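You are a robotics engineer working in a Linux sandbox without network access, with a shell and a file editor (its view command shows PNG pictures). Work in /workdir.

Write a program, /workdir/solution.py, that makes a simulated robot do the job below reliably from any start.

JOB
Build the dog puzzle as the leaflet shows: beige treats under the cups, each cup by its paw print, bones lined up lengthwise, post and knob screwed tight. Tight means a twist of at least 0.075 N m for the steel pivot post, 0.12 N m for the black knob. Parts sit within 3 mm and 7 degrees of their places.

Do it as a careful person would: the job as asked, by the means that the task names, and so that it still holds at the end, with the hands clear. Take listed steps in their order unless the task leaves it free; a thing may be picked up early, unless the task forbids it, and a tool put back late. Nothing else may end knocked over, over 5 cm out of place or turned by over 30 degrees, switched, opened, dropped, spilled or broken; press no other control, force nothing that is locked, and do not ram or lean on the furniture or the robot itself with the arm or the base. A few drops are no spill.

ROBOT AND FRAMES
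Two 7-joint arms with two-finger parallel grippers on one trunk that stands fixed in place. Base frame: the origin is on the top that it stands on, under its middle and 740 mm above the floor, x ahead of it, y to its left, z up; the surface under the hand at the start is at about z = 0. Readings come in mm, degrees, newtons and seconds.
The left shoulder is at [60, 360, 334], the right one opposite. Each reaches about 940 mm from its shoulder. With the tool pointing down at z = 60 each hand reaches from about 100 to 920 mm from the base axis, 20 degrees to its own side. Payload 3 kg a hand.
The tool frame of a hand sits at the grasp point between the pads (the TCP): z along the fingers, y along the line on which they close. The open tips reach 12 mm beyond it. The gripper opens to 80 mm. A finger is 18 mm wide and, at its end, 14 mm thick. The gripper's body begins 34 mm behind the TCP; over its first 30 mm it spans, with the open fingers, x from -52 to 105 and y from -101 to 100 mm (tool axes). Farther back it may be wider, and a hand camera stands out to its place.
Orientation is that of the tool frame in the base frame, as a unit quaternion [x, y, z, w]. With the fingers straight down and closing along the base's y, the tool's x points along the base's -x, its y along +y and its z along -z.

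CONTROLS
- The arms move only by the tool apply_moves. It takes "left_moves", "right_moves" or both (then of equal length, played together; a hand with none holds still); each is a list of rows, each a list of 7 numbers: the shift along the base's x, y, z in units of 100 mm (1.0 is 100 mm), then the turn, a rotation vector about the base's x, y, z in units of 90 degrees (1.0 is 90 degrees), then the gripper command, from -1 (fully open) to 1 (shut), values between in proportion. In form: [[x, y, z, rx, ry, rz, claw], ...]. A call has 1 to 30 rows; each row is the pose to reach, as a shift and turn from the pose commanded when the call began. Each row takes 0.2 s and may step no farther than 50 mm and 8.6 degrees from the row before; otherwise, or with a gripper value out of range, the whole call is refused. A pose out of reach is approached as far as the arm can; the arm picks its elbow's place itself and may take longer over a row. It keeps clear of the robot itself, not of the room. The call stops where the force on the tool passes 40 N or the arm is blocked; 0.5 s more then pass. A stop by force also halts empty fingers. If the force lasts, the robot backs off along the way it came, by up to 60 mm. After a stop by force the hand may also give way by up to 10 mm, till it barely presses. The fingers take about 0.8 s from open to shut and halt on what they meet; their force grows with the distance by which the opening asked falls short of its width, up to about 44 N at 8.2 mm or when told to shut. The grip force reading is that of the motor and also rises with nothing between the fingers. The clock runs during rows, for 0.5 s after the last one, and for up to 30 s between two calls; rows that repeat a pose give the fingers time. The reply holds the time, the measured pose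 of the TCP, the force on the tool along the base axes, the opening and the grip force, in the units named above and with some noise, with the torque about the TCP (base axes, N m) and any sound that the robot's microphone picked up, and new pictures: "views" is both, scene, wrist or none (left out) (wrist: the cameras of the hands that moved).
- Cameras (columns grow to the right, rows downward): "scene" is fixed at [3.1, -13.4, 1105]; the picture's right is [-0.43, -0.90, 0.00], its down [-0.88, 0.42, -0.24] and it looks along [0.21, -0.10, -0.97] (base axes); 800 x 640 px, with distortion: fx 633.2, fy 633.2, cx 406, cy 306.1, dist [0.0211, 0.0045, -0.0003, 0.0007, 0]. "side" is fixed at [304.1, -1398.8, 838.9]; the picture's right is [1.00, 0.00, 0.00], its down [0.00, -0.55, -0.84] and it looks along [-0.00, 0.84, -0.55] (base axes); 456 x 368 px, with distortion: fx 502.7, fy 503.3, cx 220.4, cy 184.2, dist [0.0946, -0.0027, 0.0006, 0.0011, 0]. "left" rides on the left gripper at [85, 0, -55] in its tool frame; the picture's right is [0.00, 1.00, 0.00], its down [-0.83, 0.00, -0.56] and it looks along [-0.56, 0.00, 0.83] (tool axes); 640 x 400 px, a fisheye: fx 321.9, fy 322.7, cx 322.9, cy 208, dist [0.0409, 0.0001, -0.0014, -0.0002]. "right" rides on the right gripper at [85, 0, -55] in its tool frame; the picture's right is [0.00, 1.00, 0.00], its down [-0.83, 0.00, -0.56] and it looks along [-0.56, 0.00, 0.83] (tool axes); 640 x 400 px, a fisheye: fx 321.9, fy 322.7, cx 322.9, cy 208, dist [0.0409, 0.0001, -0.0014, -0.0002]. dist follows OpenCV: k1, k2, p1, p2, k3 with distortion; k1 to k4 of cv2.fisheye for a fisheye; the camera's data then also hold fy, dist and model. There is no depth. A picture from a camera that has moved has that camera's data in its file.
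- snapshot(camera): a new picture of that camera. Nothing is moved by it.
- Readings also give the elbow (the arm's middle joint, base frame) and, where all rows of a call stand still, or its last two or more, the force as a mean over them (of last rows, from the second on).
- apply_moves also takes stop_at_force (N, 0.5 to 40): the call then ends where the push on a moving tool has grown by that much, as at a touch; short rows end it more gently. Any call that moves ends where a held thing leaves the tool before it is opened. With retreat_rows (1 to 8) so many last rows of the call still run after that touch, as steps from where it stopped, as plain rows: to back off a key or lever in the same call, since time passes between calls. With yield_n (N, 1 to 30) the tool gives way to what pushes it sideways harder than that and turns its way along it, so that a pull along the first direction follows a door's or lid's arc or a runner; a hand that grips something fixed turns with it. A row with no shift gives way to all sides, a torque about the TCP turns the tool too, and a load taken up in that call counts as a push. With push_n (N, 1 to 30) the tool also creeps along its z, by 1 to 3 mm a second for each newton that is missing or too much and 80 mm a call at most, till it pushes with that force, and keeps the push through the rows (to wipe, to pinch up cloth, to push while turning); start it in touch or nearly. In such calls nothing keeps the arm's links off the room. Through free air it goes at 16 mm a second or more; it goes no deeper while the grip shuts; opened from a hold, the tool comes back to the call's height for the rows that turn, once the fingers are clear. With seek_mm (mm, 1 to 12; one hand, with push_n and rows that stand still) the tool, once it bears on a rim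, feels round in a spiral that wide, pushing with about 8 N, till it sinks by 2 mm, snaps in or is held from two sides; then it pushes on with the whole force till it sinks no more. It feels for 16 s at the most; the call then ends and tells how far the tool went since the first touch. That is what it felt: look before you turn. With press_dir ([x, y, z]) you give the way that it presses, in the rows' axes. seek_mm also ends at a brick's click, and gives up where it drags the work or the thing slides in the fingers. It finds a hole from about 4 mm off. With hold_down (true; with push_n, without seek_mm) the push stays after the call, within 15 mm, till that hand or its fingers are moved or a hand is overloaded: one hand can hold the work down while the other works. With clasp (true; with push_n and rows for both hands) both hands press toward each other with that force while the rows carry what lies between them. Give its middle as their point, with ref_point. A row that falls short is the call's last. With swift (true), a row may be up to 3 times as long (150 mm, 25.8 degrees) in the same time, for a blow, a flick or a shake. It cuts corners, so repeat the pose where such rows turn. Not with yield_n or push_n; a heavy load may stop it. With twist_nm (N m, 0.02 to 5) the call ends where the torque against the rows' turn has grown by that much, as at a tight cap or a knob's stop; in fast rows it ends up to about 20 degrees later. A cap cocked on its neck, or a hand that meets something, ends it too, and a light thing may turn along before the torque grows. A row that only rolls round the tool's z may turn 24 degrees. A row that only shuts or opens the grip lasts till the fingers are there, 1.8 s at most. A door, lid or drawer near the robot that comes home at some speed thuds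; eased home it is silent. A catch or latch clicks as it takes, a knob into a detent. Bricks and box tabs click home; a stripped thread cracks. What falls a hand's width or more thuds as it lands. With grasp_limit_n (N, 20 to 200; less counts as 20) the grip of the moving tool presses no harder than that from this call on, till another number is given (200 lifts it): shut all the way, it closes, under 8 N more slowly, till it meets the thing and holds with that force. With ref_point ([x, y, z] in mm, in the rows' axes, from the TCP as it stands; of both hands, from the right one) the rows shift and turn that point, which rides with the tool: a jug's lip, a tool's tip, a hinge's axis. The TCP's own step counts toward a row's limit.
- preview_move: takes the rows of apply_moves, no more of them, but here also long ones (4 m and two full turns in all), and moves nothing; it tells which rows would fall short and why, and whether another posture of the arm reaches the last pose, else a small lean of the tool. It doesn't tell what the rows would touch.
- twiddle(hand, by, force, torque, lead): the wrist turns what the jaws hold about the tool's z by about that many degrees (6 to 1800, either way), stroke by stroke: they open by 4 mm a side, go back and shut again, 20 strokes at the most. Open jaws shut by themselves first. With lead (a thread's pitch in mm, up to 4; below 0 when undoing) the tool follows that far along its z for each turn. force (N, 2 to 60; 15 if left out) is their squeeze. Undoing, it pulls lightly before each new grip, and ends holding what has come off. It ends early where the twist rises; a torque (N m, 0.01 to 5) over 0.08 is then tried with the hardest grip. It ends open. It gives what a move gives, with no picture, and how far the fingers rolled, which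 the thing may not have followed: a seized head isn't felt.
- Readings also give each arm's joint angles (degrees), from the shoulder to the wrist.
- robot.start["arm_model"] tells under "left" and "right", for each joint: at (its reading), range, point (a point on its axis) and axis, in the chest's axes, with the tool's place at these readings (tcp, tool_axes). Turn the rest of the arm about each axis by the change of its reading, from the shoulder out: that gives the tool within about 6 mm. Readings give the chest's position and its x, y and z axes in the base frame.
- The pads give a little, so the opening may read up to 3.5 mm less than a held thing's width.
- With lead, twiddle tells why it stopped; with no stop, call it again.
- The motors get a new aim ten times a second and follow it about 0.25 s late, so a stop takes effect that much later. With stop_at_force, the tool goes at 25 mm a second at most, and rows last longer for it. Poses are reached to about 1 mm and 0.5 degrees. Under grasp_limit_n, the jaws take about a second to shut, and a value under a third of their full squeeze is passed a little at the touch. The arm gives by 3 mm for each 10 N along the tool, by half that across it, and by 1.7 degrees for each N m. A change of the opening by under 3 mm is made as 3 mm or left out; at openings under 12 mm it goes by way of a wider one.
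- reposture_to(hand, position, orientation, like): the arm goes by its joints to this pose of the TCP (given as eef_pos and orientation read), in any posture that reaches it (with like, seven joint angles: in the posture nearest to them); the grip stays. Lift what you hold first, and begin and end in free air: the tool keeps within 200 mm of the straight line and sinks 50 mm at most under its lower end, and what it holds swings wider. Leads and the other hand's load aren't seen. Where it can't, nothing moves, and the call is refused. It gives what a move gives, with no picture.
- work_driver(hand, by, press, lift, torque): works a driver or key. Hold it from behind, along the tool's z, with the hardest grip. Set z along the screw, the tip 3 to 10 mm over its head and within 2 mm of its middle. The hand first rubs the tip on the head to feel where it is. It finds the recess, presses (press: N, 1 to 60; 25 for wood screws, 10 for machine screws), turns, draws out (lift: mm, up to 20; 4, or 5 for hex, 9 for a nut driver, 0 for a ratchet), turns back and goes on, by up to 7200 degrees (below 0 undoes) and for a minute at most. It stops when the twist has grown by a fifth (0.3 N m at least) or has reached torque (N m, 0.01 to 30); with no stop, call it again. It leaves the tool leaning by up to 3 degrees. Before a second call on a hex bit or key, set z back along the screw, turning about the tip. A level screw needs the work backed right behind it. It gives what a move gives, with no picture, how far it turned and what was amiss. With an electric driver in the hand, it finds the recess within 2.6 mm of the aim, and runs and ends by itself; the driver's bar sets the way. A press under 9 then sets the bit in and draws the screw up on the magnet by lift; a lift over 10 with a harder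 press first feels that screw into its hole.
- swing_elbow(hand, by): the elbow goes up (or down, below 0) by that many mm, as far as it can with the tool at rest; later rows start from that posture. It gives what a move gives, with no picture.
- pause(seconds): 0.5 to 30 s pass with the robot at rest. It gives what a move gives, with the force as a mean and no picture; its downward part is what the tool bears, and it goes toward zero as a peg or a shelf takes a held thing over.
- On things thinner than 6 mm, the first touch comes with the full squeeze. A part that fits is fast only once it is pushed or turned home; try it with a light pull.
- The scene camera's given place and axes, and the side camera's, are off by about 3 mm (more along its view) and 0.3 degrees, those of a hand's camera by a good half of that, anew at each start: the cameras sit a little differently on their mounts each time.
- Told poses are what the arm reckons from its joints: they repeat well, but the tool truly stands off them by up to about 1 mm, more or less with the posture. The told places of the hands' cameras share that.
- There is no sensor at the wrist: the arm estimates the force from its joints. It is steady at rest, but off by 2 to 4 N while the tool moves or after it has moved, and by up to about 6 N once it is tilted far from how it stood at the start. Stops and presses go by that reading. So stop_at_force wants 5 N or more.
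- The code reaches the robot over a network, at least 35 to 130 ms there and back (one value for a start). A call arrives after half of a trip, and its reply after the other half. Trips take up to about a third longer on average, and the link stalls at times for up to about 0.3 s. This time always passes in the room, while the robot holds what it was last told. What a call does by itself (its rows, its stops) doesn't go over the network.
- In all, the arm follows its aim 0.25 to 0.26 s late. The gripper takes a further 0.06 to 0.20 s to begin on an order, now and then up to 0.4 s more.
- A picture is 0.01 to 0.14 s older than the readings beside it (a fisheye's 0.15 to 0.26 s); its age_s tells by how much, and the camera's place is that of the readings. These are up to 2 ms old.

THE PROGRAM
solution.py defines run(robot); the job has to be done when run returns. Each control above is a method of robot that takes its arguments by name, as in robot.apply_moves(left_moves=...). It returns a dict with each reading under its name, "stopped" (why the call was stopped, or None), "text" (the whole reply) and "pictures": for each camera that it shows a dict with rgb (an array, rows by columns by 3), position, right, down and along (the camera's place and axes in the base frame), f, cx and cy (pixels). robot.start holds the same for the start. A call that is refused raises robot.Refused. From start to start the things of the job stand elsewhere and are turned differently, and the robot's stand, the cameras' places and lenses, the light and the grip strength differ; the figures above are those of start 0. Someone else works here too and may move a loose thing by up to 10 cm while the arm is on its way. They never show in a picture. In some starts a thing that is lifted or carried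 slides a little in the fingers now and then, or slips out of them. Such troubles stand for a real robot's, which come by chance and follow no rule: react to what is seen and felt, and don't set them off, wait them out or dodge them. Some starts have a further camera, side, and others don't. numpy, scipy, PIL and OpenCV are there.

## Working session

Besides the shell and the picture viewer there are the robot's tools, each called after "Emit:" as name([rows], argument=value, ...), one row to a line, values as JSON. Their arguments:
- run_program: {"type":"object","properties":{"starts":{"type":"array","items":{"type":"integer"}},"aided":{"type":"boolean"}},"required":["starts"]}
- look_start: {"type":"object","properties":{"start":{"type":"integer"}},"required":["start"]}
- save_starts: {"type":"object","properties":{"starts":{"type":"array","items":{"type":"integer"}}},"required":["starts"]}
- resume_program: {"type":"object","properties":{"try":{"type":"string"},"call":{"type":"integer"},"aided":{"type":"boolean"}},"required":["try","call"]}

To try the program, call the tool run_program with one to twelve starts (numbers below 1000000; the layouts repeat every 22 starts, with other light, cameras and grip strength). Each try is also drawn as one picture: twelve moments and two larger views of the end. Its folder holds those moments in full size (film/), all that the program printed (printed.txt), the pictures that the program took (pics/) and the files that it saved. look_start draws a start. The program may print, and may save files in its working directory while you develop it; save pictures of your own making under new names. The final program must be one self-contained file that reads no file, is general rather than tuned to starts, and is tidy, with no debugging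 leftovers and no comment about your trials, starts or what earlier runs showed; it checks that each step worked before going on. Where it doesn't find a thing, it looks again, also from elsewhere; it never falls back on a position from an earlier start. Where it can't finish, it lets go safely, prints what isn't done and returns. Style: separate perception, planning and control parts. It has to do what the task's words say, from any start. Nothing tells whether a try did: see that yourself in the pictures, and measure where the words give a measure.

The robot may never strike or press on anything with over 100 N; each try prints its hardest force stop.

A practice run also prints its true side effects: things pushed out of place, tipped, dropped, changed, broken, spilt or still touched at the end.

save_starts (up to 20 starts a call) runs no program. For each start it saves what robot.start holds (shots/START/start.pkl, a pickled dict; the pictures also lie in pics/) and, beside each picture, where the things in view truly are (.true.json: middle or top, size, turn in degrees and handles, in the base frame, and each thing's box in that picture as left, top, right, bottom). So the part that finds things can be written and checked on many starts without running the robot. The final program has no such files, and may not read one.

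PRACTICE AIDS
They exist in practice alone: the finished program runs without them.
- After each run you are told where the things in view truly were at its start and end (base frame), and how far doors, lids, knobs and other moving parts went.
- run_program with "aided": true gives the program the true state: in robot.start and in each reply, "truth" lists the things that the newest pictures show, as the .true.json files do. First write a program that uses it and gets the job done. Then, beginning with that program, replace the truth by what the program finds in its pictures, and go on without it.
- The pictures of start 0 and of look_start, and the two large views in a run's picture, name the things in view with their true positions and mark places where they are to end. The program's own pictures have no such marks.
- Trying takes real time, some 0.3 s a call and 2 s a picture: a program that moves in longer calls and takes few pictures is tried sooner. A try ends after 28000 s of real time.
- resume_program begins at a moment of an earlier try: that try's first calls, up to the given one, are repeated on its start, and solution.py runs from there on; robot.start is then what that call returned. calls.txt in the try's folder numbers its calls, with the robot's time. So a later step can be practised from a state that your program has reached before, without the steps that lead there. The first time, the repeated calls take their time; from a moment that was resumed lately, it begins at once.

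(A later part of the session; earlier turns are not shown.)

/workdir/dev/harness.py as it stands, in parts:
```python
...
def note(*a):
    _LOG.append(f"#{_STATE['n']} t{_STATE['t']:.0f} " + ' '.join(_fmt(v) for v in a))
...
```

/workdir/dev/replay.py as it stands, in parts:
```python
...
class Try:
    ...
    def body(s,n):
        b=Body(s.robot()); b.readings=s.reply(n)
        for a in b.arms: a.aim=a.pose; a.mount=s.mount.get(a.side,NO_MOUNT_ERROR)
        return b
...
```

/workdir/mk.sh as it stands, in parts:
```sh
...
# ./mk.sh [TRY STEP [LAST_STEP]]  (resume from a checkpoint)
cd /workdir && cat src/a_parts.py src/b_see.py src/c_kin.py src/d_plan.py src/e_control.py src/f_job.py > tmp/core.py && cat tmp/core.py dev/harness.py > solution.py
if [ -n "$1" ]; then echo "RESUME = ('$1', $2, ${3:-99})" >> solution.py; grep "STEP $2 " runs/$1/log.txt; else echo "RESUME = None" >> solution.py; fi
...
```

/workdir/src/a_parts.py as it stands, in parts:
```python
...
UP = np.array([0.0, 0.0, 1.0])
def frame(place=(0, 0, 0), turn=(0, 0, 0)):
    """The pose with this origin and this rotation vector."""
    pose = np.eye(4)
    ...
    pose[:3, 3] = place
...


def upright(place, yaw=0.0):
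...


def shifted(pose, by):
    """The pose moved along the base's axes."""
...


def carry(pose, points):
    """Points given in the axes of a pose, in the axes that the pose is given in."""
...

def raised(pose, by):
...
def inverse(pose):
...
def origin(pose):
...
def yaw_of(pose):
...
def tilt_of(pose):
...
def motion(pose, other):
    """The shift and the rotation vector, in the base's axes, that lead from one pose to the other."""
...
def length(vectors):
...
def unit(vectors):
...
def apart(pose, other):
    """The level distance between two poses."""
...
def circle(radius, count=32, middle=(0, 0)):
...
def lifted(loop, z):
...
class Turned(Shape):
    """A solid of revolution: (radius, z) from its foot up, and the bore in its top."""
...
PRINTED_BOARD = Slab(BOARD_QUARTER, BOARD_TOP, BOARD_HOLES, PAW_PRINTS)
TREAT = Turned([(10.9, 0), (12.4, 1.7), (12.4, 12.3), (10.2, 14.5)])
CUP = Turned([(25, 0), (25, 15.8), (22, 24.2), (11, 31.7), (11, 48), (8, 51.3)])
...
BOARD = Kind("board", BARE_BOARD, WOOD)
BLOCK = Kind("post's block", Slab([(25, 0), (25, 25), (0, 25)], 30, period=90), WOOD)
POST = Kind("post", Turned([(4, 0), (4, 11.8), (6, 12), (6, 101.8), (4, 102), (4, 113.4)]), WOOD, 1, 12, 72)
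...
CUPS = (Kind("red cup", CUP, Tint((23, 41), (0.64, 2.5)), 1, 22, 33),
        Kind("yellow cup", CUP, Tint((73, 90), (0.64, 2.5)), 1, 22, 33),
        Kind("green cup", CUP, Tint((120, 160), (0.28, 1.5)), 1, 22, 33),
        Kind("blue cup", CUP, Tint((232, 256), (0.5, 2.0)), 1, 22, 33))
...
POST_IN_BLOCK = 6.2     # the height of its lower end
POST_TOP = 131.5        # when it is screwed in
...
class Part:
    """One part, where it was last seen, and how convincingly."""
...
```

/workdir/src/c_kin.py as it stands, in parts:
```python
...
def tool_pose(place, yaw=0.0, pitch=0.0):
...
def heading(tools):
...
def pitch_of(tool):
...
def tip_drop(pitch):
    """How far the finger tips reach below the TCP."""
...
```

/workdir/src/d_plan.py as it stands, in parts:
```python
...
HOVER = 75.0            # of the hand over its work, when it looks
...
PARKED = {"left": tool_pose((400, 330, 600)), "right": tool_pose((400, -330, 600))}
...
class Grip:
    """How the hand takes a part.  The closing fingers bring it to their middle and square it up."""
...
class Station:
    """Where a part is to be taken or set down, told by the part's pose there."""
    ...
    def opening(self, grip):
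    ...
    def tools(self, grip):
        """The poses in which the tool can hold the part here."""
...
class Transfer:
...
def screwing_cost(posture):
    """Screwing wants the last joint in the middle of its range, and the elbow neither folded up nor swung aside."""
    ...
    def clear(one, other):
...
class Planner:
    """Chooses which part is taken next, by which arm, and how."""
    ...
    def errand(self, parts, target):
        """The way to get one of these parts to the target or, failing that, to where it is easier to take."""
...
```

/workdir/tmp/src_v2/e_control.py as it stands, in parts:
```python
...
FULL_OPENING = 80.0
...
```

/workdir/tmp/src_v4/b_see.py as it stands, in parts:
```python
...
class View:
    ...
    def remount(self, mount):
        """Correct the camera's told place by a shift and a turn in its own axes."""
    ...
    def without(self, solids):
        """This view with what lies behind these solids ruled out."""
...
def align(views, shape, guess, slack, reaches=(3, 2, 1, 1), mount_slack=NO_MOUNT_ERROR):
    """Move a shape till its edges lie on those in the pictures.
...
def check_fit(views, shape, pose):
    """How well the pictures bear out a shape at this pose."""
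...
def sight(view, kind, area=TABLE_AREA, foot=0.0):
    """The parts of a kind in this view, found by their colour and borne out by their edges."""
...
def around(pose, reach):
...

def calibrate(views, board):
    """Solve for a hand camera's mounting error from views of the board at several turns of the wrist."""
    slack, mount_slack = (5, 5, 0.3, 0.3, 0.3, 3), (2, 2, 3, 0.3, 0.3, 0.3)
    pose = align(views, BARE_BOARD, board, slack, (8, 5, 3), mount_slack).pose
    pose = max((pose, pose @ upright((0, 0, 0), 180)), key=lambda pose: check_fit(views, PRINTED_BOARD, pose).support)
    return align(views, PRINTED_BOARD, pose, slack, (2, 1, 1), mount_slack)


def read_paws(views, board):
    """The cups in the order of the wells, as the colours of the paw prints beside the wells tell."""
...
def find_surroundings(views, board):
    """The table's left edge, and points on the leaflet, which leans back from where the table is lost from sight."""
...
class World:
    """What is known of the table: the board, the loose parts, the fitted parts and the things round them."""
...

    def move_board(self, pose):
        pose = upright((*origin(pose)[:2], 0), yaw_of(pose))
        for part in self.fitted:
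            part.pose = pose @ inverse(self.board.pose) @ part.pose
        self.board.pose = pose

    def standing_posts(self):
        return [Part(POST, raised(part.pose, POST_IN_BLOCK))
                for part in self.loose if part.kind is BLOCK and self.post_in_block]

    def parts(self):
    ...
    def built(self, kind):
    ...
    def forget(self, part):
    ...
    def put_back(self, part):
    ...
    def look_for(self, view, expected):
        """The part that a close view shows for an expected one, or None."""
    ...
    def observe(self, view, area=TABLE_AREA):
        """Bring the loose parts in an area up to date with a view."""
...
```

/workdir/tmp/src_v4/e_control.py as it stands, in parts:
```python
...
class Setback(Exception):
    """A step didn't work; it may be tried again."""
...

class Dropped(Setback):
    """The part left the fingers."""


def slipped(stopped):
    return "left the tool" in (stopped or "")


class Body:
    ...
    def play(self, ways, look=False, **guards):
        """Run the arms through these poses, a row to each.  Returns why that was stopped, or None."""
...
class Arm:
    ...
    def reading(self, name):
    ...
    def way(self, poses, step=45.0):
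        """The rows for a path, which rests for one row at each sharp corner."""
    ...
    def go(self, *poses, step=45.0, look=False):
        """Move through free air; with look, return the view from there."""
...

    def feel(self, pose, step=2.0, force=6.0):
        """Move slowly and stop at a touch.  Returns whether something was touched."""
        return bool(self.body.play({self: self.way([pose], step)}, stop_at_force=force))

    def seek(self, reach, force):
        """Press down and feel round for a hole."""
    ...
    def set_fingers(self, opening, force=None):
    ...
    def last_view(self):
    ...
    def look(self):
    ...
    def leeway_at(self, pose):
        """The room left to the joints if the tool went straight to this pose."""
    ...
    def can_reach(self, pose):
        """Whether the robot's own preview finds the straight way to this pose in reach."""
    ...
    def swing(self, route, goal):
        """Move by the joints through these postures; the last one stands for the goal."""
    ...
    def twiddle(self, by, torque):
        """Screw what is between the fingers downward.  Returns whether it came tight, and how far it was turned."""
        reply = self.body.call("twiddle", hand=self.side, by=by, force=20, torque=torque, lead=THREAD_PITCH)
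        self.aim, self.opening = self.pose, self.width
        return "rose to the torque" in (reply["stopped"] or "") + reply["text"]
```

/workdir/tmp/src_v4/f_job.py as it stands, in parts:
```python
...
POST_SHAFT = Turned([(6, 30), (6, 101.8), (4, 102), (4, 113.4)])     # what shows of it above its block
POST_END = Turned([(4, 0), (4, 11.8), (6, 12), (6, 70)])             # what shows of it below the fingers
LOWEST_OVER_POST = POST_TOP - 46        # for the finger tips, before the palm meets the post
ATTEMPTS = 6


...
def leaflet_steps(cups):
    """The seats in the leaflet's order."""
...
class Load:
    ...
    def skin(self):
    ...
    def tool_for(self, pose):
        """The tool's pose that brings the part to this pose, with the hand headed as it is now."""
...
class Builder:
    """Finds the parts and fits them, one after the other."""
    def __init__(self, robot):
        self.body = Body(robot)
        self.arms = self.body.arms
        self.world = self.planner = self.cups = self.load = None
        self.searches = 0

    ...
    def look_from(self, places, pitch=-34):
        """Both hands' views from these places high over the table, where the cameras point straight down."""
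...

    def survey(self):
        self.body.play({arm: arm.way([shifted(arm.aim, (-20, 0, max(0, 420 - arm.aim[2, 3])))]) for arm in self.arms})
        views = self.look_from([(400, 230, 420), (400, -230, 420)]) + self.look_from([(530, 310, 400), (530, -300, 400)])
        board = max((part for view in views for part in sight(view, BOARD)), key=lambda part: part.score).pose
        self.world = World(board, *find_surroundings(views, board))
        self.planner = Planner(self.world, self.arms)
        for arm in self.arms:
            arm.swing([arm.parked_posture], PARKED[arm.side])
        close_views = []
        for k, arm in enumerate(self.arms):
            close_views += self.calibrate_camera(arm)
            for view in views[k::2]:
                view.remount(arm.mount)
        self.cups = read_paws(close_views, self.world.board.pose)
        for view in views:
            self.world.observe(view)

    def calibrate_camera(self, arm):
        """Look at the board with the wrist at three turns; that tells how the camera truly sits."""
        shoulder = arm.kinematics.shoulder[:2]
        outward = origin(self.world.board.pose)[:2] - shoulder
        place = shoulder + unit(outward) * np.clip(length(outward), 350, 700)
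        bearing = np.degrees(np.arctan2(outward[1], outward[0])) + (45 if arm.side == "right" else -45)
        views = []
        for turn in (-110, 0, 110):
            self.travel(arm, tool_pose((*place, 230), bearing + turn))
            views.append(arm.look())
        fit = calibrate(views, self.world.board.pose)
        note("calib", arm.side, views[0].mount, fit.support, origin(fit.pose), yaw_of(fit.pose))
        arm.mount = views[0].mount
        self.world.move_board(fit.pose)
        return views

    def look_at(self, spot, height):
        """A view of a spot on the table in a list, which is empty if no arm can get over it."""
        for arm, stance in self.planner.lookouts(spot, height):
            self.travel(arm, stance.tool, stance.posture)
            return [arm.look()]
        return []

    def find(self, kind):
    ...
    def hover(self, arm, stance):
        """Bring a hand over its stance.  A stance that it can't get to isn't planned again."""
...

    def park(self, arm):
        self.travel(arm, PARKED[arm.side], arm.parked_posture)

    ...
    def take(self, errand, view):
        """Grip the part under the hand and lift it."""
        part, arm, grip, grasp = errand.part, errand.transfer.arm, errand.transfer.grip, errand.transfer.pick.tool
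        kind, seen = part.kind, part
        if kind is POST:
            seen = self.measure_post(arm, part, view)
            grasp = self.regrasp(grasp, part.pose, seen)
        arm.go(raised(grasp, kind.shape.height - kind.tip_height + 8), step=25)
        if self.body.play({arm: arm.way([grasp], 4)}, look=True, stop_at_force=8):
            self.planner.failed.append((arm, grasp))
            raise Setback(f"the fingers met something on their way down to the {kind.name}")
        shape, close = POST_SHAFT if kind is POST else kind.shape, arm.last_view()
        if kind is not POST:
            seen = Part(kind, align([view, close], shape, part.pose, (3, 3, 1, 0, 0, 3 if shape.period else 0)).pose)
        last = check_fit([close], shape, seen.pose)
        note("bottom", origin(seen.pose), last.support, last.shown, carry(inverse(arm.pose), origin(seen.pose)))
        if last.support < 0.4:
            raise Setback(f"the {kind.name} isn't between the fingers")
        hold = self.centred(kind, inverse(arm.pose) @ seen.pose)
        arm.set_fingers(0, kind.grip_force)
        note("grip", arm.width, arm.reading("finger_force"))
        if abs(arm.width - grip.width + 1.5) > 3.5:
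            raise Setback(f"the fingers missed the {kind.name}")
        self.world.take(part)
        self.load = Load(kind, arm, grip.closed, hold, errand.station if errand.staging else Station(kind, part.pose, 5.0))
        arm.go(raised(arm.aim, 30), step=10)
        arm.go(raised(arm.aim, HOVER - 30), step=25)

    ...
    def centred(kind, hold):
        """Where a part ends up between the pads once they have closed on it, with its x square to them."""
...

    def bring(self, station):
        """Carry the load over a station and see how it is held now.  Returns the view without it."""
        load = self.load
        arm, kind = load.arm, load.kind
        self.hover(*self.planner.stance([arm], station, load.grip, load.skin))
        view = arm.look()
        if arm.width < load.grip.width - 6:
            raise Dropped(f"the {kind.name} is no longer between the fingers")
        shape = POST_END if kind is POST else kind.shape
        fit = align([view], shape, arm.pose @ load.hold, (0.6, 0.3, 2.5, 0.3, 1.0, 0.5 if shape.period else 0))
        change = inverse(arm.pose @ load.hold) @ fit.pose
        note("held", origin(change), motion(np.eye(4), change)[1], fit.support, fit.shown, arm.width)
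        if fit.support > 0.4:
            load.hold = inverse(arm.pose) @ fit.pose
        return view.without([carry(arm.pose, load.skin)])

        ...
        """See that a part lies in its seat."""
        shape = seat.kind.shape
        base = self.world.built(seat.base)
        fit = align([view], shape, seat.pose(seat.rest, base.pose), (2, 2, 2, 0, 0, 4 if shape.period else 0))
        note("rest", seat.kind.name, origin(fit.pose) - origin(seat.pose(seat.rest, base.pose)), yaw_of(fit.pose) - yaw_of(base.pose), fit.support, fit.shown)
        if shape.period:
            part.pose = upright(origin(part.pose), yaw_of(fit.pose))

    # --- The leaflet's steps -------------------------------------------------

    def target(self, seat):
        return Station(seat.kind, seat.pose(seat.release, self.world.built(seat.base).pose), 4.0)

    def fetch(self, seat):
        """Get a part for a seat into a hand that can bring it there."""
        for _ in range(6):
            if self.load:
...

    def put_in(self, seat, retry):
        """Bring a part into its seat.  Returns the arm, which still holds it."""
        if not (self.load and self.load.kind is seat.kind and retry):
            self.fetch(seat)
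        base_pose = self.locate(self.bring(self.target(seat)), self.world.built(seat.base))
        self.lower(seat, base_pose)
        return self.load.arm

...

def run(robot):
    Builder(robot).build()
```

```bash
cd /workdir && python3 - <<'E'
def sub(path, old, new, count=1):
    s=open(path).read()
    assert s.count(old)>=1, (path, old[:60])
    open(path,'w').write(s.replace(old,new,count))
def between(path, a, b, new):
    s=open(path).read(); i=s.index(a); j=s.index(b,i)
    open(path,'w').write(s[:i]+new+s[j:])
J='src/f_job.py'
sub('src/e_control.py','''class Dropped(Setback):
    """The part left the fingers."""
''','''class Dropped(Setback):
    """The part left the fingers."""


class Displaced(Setback):
    """The puzzle isn't where it was."""
''')
sub('src/e_control.py','''    def feel(self, pose, step=2.0, force=6.0):
        """Move slowly and stop at a touch.  Returns whether something was touched."""
        return bool(self.body.play({self: self.way([pose], step)}, stop_at_force=force))
''','''    def feel(self, *poses, step=2.5, force=6.0, look=False):
        """Move slowly and stop at a touch.  Returns whether the tool was held up."""
        return bool(self.body.play({self: self.way(poses, step)}, look, stop_at_force=force))
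''')
sub('src/e_control.py','''Returns whether it came tight, and how far it was turned."""''','''Returns whether it came tight."""''')
sub(J,'''LOWEST_OVER_POST = POST_TOP - 46 ''','''TREAT_TOP = Turned(TREAT.profile[-2:])                               # what shows of it in its seat
LOWEST_OVER_POST = POST_TOP - 46 ''')
between(J,'''    def survey(self):''','''    def calibrate_camera''','''    def survey(self, attempt):
        """Find the board, its paw prints and the loose parts."""
        self.body.play({arm: arm.way([shifted(arm.aim, (-20, 0, max(0, 420 - arm.aim[2, 3])))]) for arm in self.arms})
        aside = lifted(circle(40 * bool(attempt), ATTEMPTS), 0)[attempt]
        views = [view for places in SURVEY_PLACES for view in self.look_from(places + aside)]
        boards = [part for view in views for part in sight(view, BOARD)]
        if not boards:
            raise Setback("the board isn't in sight")
        board = max(boards, key=lambda part: part.score).pose
        self.world = World(board, *find_surroundings(views, board))
        self.planner = Planner(self.world, self.arms)
        for arm in self.arms:
            arm.swing([arm.parked_posture], PARKED[arm.side])
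        close_views = []
        for k, arm in enumerate(self.arms):
            close_views += self.calibrate_camera(arm)
            for view in views[k::2]:
                view.remount(arm.mount)
        self.cups = read_paws(close_views, self.world.board.pose)
        for view in views:
            self.world.observe(view)

''')
sub(J,'ATTEMPTS = 6\n','SURVEY_PLACES = np.array([[(400, 230, 420), (400, -230, 420)], [(530, 310, 400), (530, -300, 400)]], float)\nATTEMPTS = 6\n')
sub(J,'''        arm.mount = views[0].mount
        self.world.move_board(fit.pose)
        return views
''','''        if fit.support < 0.6:
            raise Setback("the board isn't where it seemed to be")
        arm.mount = views[0].mount
        self.world.move_board(fit.pose)
        return views

    def past_load(self, view):
        return view.without([carry(self.load.arm.pose, self.load.skin)] if self.load else [])
''')
sub(J,'''            return [arm.look()]
        return []
''','''            return [self.past_load(arm.look())]
        return []

    def locate(self, view, base):
        """Measure the board, or a bone on it, in a close view."""
        others = [part.skin for part in self.world.parts() if part is not base and part.skin[:, 2].max() > base.skin[:, 2].max()]
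        view, shape = view.without(others), PRINTED_BOARD if base.kind is BOARD else base.kind.shape
        for turn in (0, -6, 6, -14, 14):
            fit = align([view], shape, base.pose @ upright((0, 0, 0), turn), (3, 3, 1, 0.2, 0.2, 1.5), (5, 3, 2, 1, 1))
            note("base", base.kind.name, origin(fit.pose) - origin(base.pose), yaw_of(fit.pose) - yaw_of(base.pose), fit.support, fit.shown)
            if fit.support > 0.5:
                self.world.move(base, fit.pose)
                return fit.pose
        raise Displaced(f"the {base.kind.name} isn't where it was")

    def find_board(self):
        """Look for the board from high above."""
        board = self.world.board
        for view in self.look_at(origin(board.pose)[:2], 320):
            for seen in sight(view, BOARD)[:1]:
                turn = 180 * np.round((yaw_of(board.pose) - yaw_of(seen.pose)) / 180)
                self.world.move(board, seen.pose @ upright((0, 0, 0), turn))
                self.locate(view, board)
            self.world.observe(view, around(board.pose, 350))
''')
sub(J,'self.world.move_board(fit.pose)\n        return views','self.world.move(self.world.board, fit.pose)\n        return views')
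between(J,'''        arm.go(raised(grasp, kind.shape.height - kind.tip_height + 8), step=25)
        if self.body.play({arm: arm.way([grasp], 4)}''','''        hold = self.centred''','''        self.descend(arm, grasp, raised(grasp, kind.shape.height - kind.tip_height + 20), look=True)
        close = arm.last_view().without([other.skin for other in self.world.parts() if apart(other.pose, part.pose) > 15])
        if kind is not POST:
            seen = Part(kind, align([view, close], kind.shape, part.pose, (3, 3, 0.7, 0, 0, 3 if kind.shape.period else 0)).pose)
        last = check_fit([close], POST_SHAFT if kind is POST else kind.shape, seen.pose)
        note("bottom", origin(seen.pose), last.support, last.shown, carry(inverse(arm.pose), origin(seen.pose)))
        if last.support < 0.35 and last.shown > 0.3:
            raise Setback(f"the {kind.name} isn't between the fingers")
''')
sub(J,'''    def park(self, arm):''','''    def descend(self, arm, goal, via, look=False):
        """Bring a hovering hand down to a pose, where nothing should be in the way."""
        if arm.feel(via, goal, step=5, force=9, look=look):
            self.planner.failed.append((arm, goal))
            raise Setback(f"the {arm.side} hand was held up on its way down")

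    def park(self, arm):''')
between(J,'''    def bring(self, station):''','''    # --- The leaflet's steps''','''    def bring(self, station, stance=None):
        """Carry the load over a station and see how it is held now.  Returns the view from there."""
        load = self.load
        arm, kind = load.arm, load.kind
        self.hover(arm, stance or self.planner.stance([arm], station, load.grip, load.skin)[1])
        view = arm.look()
        if arm.width < load.grip.width - 6:
            raise Dropped(f"the {kind.name} is no longer between the fingers")
        fit = measure_held(view, POST_END if kind is POST else kind.shape, arm.pose, load.hold)
        change = inverse(arm.pose @ load.hold) @ fit.pose
        note("held", origin(change), motion(np.eye(4), change)[1], fit.support, fit.shown, arm.width)
        if fit.support > 0.4:
            load.hold = inverse(arm.pose) @ fit.pose
        return self.past_load(view)

    def reach_for(self, pose):
        """The tool's pose that brings the load to this pose, if the hand can get there from where it hovers."""
        arm, kind, tool = self.load.arm, self.load.kind, self.load.tool_for(pose)
        if length(motion(arm.aim, tool)[1]) > 8 + 10 * bool(kind.shape.period):
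            raise Setback(f"the {kind.name} hangs askew")
        if not arm.can_reach(tool):
            self.planner.failed.append((arm, tool))
            raise Setback(f"the place for the {kind.name} is out of reach from here")
        return tool

    def lower(self, bottom, depth, by_touch):
        """Lower the hand to a pose.  Over the last part of that way, the depth, its load may be caught; it then feels for the way in."""
        arm = self.load.arm
        self.descend(arm, raised(bottom, depth + 7), raised(bottom, depth + 20))
        for _ in range(4):
            touched = arm.feel(raised(arm.aim, bottom[2, 3] - arm.pose[2, 3] - 3 * by_touch))
            left = arm.pose[2, 3] - bottom[2, 3]
            note("lower", touched, left, origin(arm.pose) - origin(bottom), arm.reading("wrist_force"))
            if left < np.clip(depth / 2, 3.5, 8) or not depth:
                return
            arm.seek(4, 8)
            note("seek", origin(arm.pose) - origin(bottom))
        raise Setback(f"the {self.load.kind.name} doesn't go in")

    def let_go(self, arm):
        """Open the fingers, lift the hand clear and look."""
        self.load = None
        arm.set_fingers(arm.width + 11)
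        arm.go(raised(arm.aim, 30), step=12)
        return arm.go(raised(arm.aim, HOVER - 30), step=25, look=True)

    def put_aside(self):
        """Stand the load on the table, or the post in its block."""
        load = self.load
        arm, pose = load.arm, load.aside.pose
        self.bring(load.aside)
        if load.kind is POST:
            self.lower(load.tool_for(pose), BLOCK.shape.height - POST_IN_BLOCK, True)
        else:
            self.lower(shifted(arm.aim, origin(pose) - origin(arm.aim @ load.hold)), 0, True)
        part = Part(load.kind, pose)
        self.world.put_back(part)
        self.world.look_for(self.let_go(arm), part)

    def rake(self, errand):
        """Put the cup in the hand over a treat, and slide both out into the open."""
        arm, expected = self.load.arm, errand.quarry
        self.world.forget(expected)
        try:
            view = self.bring(errand.station, errand.transfer.place)
        finally:
            self.world.put_back(expected)
        treat = self.world.look_for(view, expected)
        if treat is None or apart(treat.pose, expected.pose) > 6:
            return
        path = [shifted(pose, origin(treat.pose) - origin(expected.pose)) for pose in errand.path]
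        first, above, *tools = np.array(path) @ inverse(path[0]) @ self.reach_for(path[0])
        note("rake", origin(treat.pose), treat.score, origin(first), origin(tools[-1]), tilt_of(path[0]))
        if not all(arm.can_reach(tool) for tool in tools):
            self.planner.failed.append((arm, first))
            raise Setback(f"the cup can't get over the {treat.kind.name} from here")
        self.descend(arm, above, first)
        arm.feel(tools[0])
        if arm.pose[2, 3] - tools[0][2, 3] > 5:
            raise Setback(f"the cup doesn't go over the {treat.kind.name}")
        arm.feel(*tools[1:], step=4, force=12)
        end = origin(arm.pose @ self.load.hold)
        treat.pose = upright((end - 8 * unit(end - origin(path[-2]))) * (1, 1, 0))
        self.world.look_for(self.past_load(arm.go(raised(arm.aim, HOVER), step=15, look=True)), treat)

    def screw(self, arm, seat):
        """Screw the part that stands started in its thread down tight, with an upright hand.  Returns that hand's arm."""
        kind, board = seat.kind, self.world.board
        station, grip = Station(kind, seat.pose(seat.release, board.pose)), Grip(kind.grip_width, 0)
        if not self.load or abs(pitch_of(arm.aim)) > 4 or screwing_cost(arm.joints) > 12:
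            if self.load:
                self.let_go(arm)
            arm, stance = self.planner.stance(self.arms, station, grip, extra=lambda stance: screwing_cost(stance.posture))
            self.hover(arm, stance)
            arm.opening = station.opening(grip)
            self.locate(arm.look(), board)
            tool = tool_pose((*origin(board.pose)[:2], stance.tool[2, 3]), heading(stance.tool))
            self.descend(arm, tool, raised(tool, kind.shape.height - kind.tip_height + 20))
        else:
            self.load = None
            arm.set_fingers(kind.grip_width + 8)
            arm.go(tool_pose((*origin(board.pose)[:2], arm.aim[2, 3]), heading(arm.aim)), step=5)
        stops = 0
        for _ in range(10):
            stops = stops + 1 if arm.twiddle(720, seat.torque) else 0
            note("twiddle", stops > 0, self.body.readings.get("fingers rolled"), self.body.readings["stopped"], origin(arm.pose), heading(arm.pose), arm.joints)
            if stops == 2:
                return arm
        raise Setback(f"the {kind.name} doesn't come tight")

    def seated(self, seat, part, view):
        """Whether a view shows a part in its seat."""
        base, shape = self.world.built(seat.base), TREAT_TOP if seat.kind.shape is TREAT else seat.kind.shape
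        pose = seat.pose(seat.rest, self.locate(view, base))
        fit = align([view], shape, pose, (2, 2, 2, 0, 0, 4 if shape.period else 0))
        note("rest", seat.kind.name, origin(fit.pose) - origin(pose), yaw_of(fit.pose) - yaw_of(pose), fit.support, fit.shown)
        if fit.support < 0.3 or apart(fit.pose, pose) > 4:
            return False
        self.world.move(part, fit.pose)
        return True

''')
between(J,'''    def put_in(self, seat, retry):''','''def run(robot)''','''    def put_in(self, seat, regrip):
        """Bring a part into its seat.  Returns the arm, which still holds it."""
        kind = seat.kind
        if regrip or not self.load or self.load.kind is not kind:
            self.fetch(seat)
        base_pose = self.locate(self.bring(self.target(seat)), self.world.built(seat.base))
        bottom = self.reach_for(seat.pose(seat.release, base_pose))
        by_touch = seat.release <= seat.rest or seat.torque > 0
        if not by_touch:        # the finger tips must stop short of what is under them, however deep the part hangs
            bottom[2, 3] = seat.release + kind.tip_height + tip_drop(pitch_of(bottom))
        self.lower(bottom, seat.entry - seat.release, by_touch)
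        return self.load.arm

    def recover(self, setback):
        """After a setback, lift the working hand clear and see how things lie now."""
        for arm in self.arms:
            if self.world and not arm.parked:
                if not self.load:
                    arm.set_fingers(min(max(arm.width + 10, arm.opening), FULL_OPENING))
                rises = np.linspace(np.clip(200 - arm.aim[2, 3], 0, 120), 0, 7)
                rise = next((rise for rise in rises if arm.leeway_at(raised(arm.aim, rise)) > 2), 0)
                self.body.play({arm: arm.way([raised(arm.aim, rise)], 20)})
                self.world.observe(self.past_load(arm.look()), around(arm.pose, 250))
        if isinstance(setback, Displaced):
            self.find_board()

    @contextlib.contextmanager
    def watching(self):
        """Report a setback, and note whether it has cost the load."""
        try:
            yield
        except Setback as setback:
            print(setback)
            self.setback = setback
            if isinstance(setback, Dropped):
                self.load = None

    def persist(self, step):
        """Do a step, which is told the number of the attempt, and try it again after a setback."""
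        for attempt in range(ATTEMPTS):
            with self.watching():
                return step(attempt)
            with self.watching():
                self.recover(self.setback)
        raise Setback("too many setbacks")

    def confirm(self, seat, part, view):
        """Whether a part lies in its seat.  If the view from the hand leaves a doubt, it is looked at from above."""
        with contextlib.suppress(Displaced):
            if self.seated(seat, part, view):
                return True
        return self.persist(lambda attempt: any(
            self.seated(seat, part, view) for view in self.look_at(origin(part.pose)[:2], seat.rest + 170)))

    def fit(self, seat):
        """Do one step of the leaflet."""
        arm = self.persist(lambda attempt: self.put_in(seat, attempt % 3 == 2))
        part = Part(seat.kind, seat.pose(seat.rest, self.world.built(seat.base).pose))
        self.world.fitted.append(part)
        if seat.torque:
            arm = self.persist(lambda attempt: self.screw(arm, seat))
        if not self.confirm(seat, part, self.let_go(arm)):
            print(f"the {seat.kind.name} can't be made out in its seat")

    def withdraw(self):
        """Put down what is held and bring both hands clear."""
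        with contextlib.suppress(Setback):
            self.persist(lambda attempt: self.load and self.put_aside())
        for arm in sorted(self.arms, key=lambda arm: arm.parked):
            with contextlib.suppress(Setback):
                self.persist(lambda attempt: self.world and self.park(arm))

    def build(self):
        seats = leaflet_steps(CUPS)
        try:
            self.persist(self.survey)
            seats = leaflet_steps(self.cups)
            while seats:
                self.fit(seats[0])
                seats.pop(0)
        except Setback:
            print("Not done:", ", ".join(seat.kind.name for seat in seats))
        self.withdraw()


''')
sub(J,'self.world = self.planner = self.cups = self.load = None','self.world = self.planner = self.cups = self.load = self.setback = None')
B='src/b_see.py'
between(B,'''    def move_board(self, pose):''','''    def standing_posts''','''    def move(self, part, pose):
        """Note where a part of the puzzle is now.  The board takes the fitted parts along; the others can only turn."""
        if part is self.board:
            change = upright((*origin(pose)[:2], 0), yaw_of(pose)) @ inverse(part.pose)
            for other in (part, *self.fitted):
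                other.pose = change @ other.pose
        else:
            part.pose = upright(origin(part.pose), yaw_of(pose))

''')
sub(B,'''def calibrate(views, board):''','''def measure_held(view, shape, tool, hold):
    """Where a part is between the fingers.  It may have slid down since it was taken, or swung about the pads."""
    slack = (0.6, 0.3, 2.5, 0.3, 1.0, 0.5 if shape.period else 0)
    fit = align([view], shape, tool @ hold, slack)
    guesses = [tool @ hold @ frame(-6 * UP), *(tool @ frame(turn=(0, swing, 0)) @ hold for swing in (-13, -6, 6, 13))]
    others = [align([view], shape, guess, np.multiply(slack, 1.5)) for guess in guesses if fit.support < 0.5]
    return max([fit, *others], key=lambda other: other.support + 0.15 * (other is fit))


def calibrate(views, board):''')
sub('dev/harness.py','def survey(self):','def survey(self, attempt):')
E
./mk.sh && grep -n "move_board" src/*.py dev/t_*.py; python3 - <<'E'
import sys; sys.path.insert(0,'dev')
from replay import *
T=Try('024_start9'); a=T.arm(88); v=T.view(88); a80=T.arm(80)
hold=Builder.centred(CUPS[1],inverse(a80.pose)@upright((463.3,346.2,0)))
f=measure_held(v,CUP,a.pose,hold); print(f.support,tilt_of(f.pose),carry(f.pose,25.5*UP))
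E
```

```text
1985 tmp/core.py
0.5669291338582677 16.04776795552348 [174.39 388.05 101.23]
```

```bash
cd /workdir && ./mk.sh && wc -l src/*.py && cat mk.sh && cat dev/harness.py
```

```text
1985 tmp/core.py
  286 src/a_parts.py
  434 src/b_see.py
  170 src/c_kin.py
  400 src/d_plan.py
  183 src/e_control.py
  512 src/f_job.py
 1985 total
#!/bin/sh
# ./mk.sh [TRY STEP [LAST_STEP]]  (resume from a checkpoint)
cd /workdir && cat src/a_parts.py src/b_see.py src/c_kin.py src/d_plan.py src/e_control.py src/f_job.py > tmp/core.py && cat tmp/core.py dev/harness.py > solution.py
if [ -n "$1" ]; then echo "RESUME = ('$1', $2, ${3:-99})" >> solution.py; grep "STEP $2 " runs/$1/log.txt; else echo "RESUME = None" >> solution.py; fi
python3 -c "import solution" && wc -l tmp/core.py


# ---------------- dev harness (not part of the final program) ----------------
import pickle as _pickle, time as _time, traceback as _tb
_LOG = []; _REC = []; _STATE = {'n': 0, 't': 0}
def _fmt(v):
    if isinstance(v, (np.ndarray, list, tuple)):
        try: return '[' + ' '.join(f'{float(x):.1f}' for x in np.ravel(v)) + ']'
        except Exception: return str(v)
    if isinstance(v, (float, np.floating)): return f'{v:.2f}'
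    return str(v)
def note(*a):
    _LOG.append(f"#{_STATE['n']} t{_STATE['t']:.0f} " + ' '.join(_fmt(v) for v in a))
class _Rec:
    def __init__(s, r): s._r = r; s.start = r.start; s.Refused = r.Refused; _REC.append(('start', None, s._slim(r.start)))
    def _slim(s, rep):
        d = dict(rep); d['pictures'] = {c: {k: v for k, v in p.items() if k != 'rgb'} for c, p in (rep.get('pictures') or {}).items()}
        return d
    def __getattr__(s, name):
        f = getattr(s._r, name)
        def g(**kw):
            _STATE['n'] += 1
            try: rep = f(**kw)
            except s.Refused as e:
                _REC.append((name, kw, str(e))); note('REFUSED', name, str(e)[:200]); raise
            _STATE['t'] = rep.get('time_s', _STATE['t']); _REC.append((name, kw, s._slim(rep)))
            if name == 'preview_move' and 'every row' not in rep['text']: note('   pv:', rep['text'][:230])
            if name == 'apply_moves' and rep.get('stopped') and 'stop_at_force' not in kw: note('   stopped:', rep['stopped'])
            if 'left the tool' in str(rep.get('stopped')):
                side = kw.get('hand') or ('left' if 'left_moves' in kw else 'right')
                note('SLIP', name, side, rep[side + '_eef_pos'], 'from', [r for _, _, r in _REC[:-1] if isinstance(r, dict) and 'time_s' in r and side + '_eef_pos' in r][-1][side + '_eef_pos'], 'w', rep[side + '_gripper_width'])
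            for t in rep.get('truth') or []:
                key = (t['name'], tuple(np.round(np.array(t['centre']) / 10)))
                if t.get('tilt', 0) > 12 and key not in _TILTED and t['centre'][2] < 70: _TILTED.add(key); note('TILTED', t['name'], t['centre'], t['tilt'], t['yaw'])
            return rep
        return g
_TILTED = set()
_KINDS = {k.name: k for k in (*LOOSE_KINDS, POST, BOARD)}
_CHECK = []
def _plain(v):
    if isinstance(v, Part): return ('PART', {k: _plain(x) for k, x in vars(v).items()})
    if isinstance(v, Kind): return ('KIND', v.name)
    if isinstance(v, list): return [_plain(x) for x in v]
    return v.copy() if isinstance(v, np.ndarray) else v
def _rich(v):
    if isinstance(v, tuple) and len(v) == 2 and isinstance(v[0], str):
        return _KINDS[v[1]] if v[0] == 'KIND' else Part(**{k: _rich(x) for k, x in v[1].items()})
    return [_rich(x) for x in v] if isinstance(v, list) else v
def _restore(b, c):
    b.world = World(np.eye(4), 0, None); vars(b.world).update({k: _rich(v) for k, v in c['world'].items()}); b.cups = _rich(c['cups']); b.planner = Planner(b.world, b.arms)
    for a, d in zip(b.arms, c['arms']): vars(a).update(d)
_fit = Builder.fit; _STATE['step'] = 0; _STATE['from'] = 0; _STATE['to'] = 99
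def _fit_saved(self, seat):
    k = _STATE['step']; _STATE['step'] += 1
    if not _STATE['from'] <= k <= _STATE['to']: return
    _CHECK.append(dict(step=k, call=_STATE['n'], world={a: _plain(v) for a, v in vars(self.world).items()}, cups=_plain(list(self.cups)),
                       arms=[{a: getattr(arm, a) for a in ('aim', 'opening', 'mount', 'cast')} for arm in self.arms], start=_STATE['start']))
    note('STEP', k, seat.kind.name)
    try: return _fit(self, seat)
    except Setback as e:
        if seat.kind.shape not in (TREAT, CUP) or self.load: raise
        note('FAILED', e)
Builder.fit = _fit_saved
def _run(robot):
    _STATE['start'] = _REC[0][2]
    if RESUME:
        c = [c for c in _pickle.load(open(f'/workdir/runs/{RESUME[0]}/check.pkl', 'rb')) if c['step'] == RESUME[1]][0]
        now = robot.start; robot.start = _STATE['start'] = c['start']; _STATE['from'] = RESUME[1]; _STATE['to'] = (RESUME + (99,))[2]
        _REC[0] = ('start', None, dict(c['start'], pictures=_REC[0][2]['pictures'])); _REC.extend([('skipped', None, {})] * c['call']); _STATE['n'] = c['call']
        def survey(self, attempt):
            self.body.readings = now; _restore(self, c)
            for a in self.arms: note('calib', a.side, a.mount)
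        Builder.survey = survey
    _run0(robot)
_run0 = run
def run(robot):
    t0 = _time.time(); c0 = _time.process_time()
    import builtins
    def _print(*a): note('PRINT', *a); builtins.print(*a)
    globals()['print'] = _print
    try: _run(_Rec(robot))
    except Exception:
        note('CRASH', _tb.format_exc()); builtins.print('CRASH', _tb.format_exc()[-400:])
    note('END real', _time.time() - t0, 'cpu', _time.process_time() - c0)
    open('log.txt', 'w').write('\n'.join(_LOG) + '\n'); _pickle.dump(_REC, open('rec.pkl', 'wb')); _pickle.dump(_CHECK, open('check.pkl', 'wb'))
```

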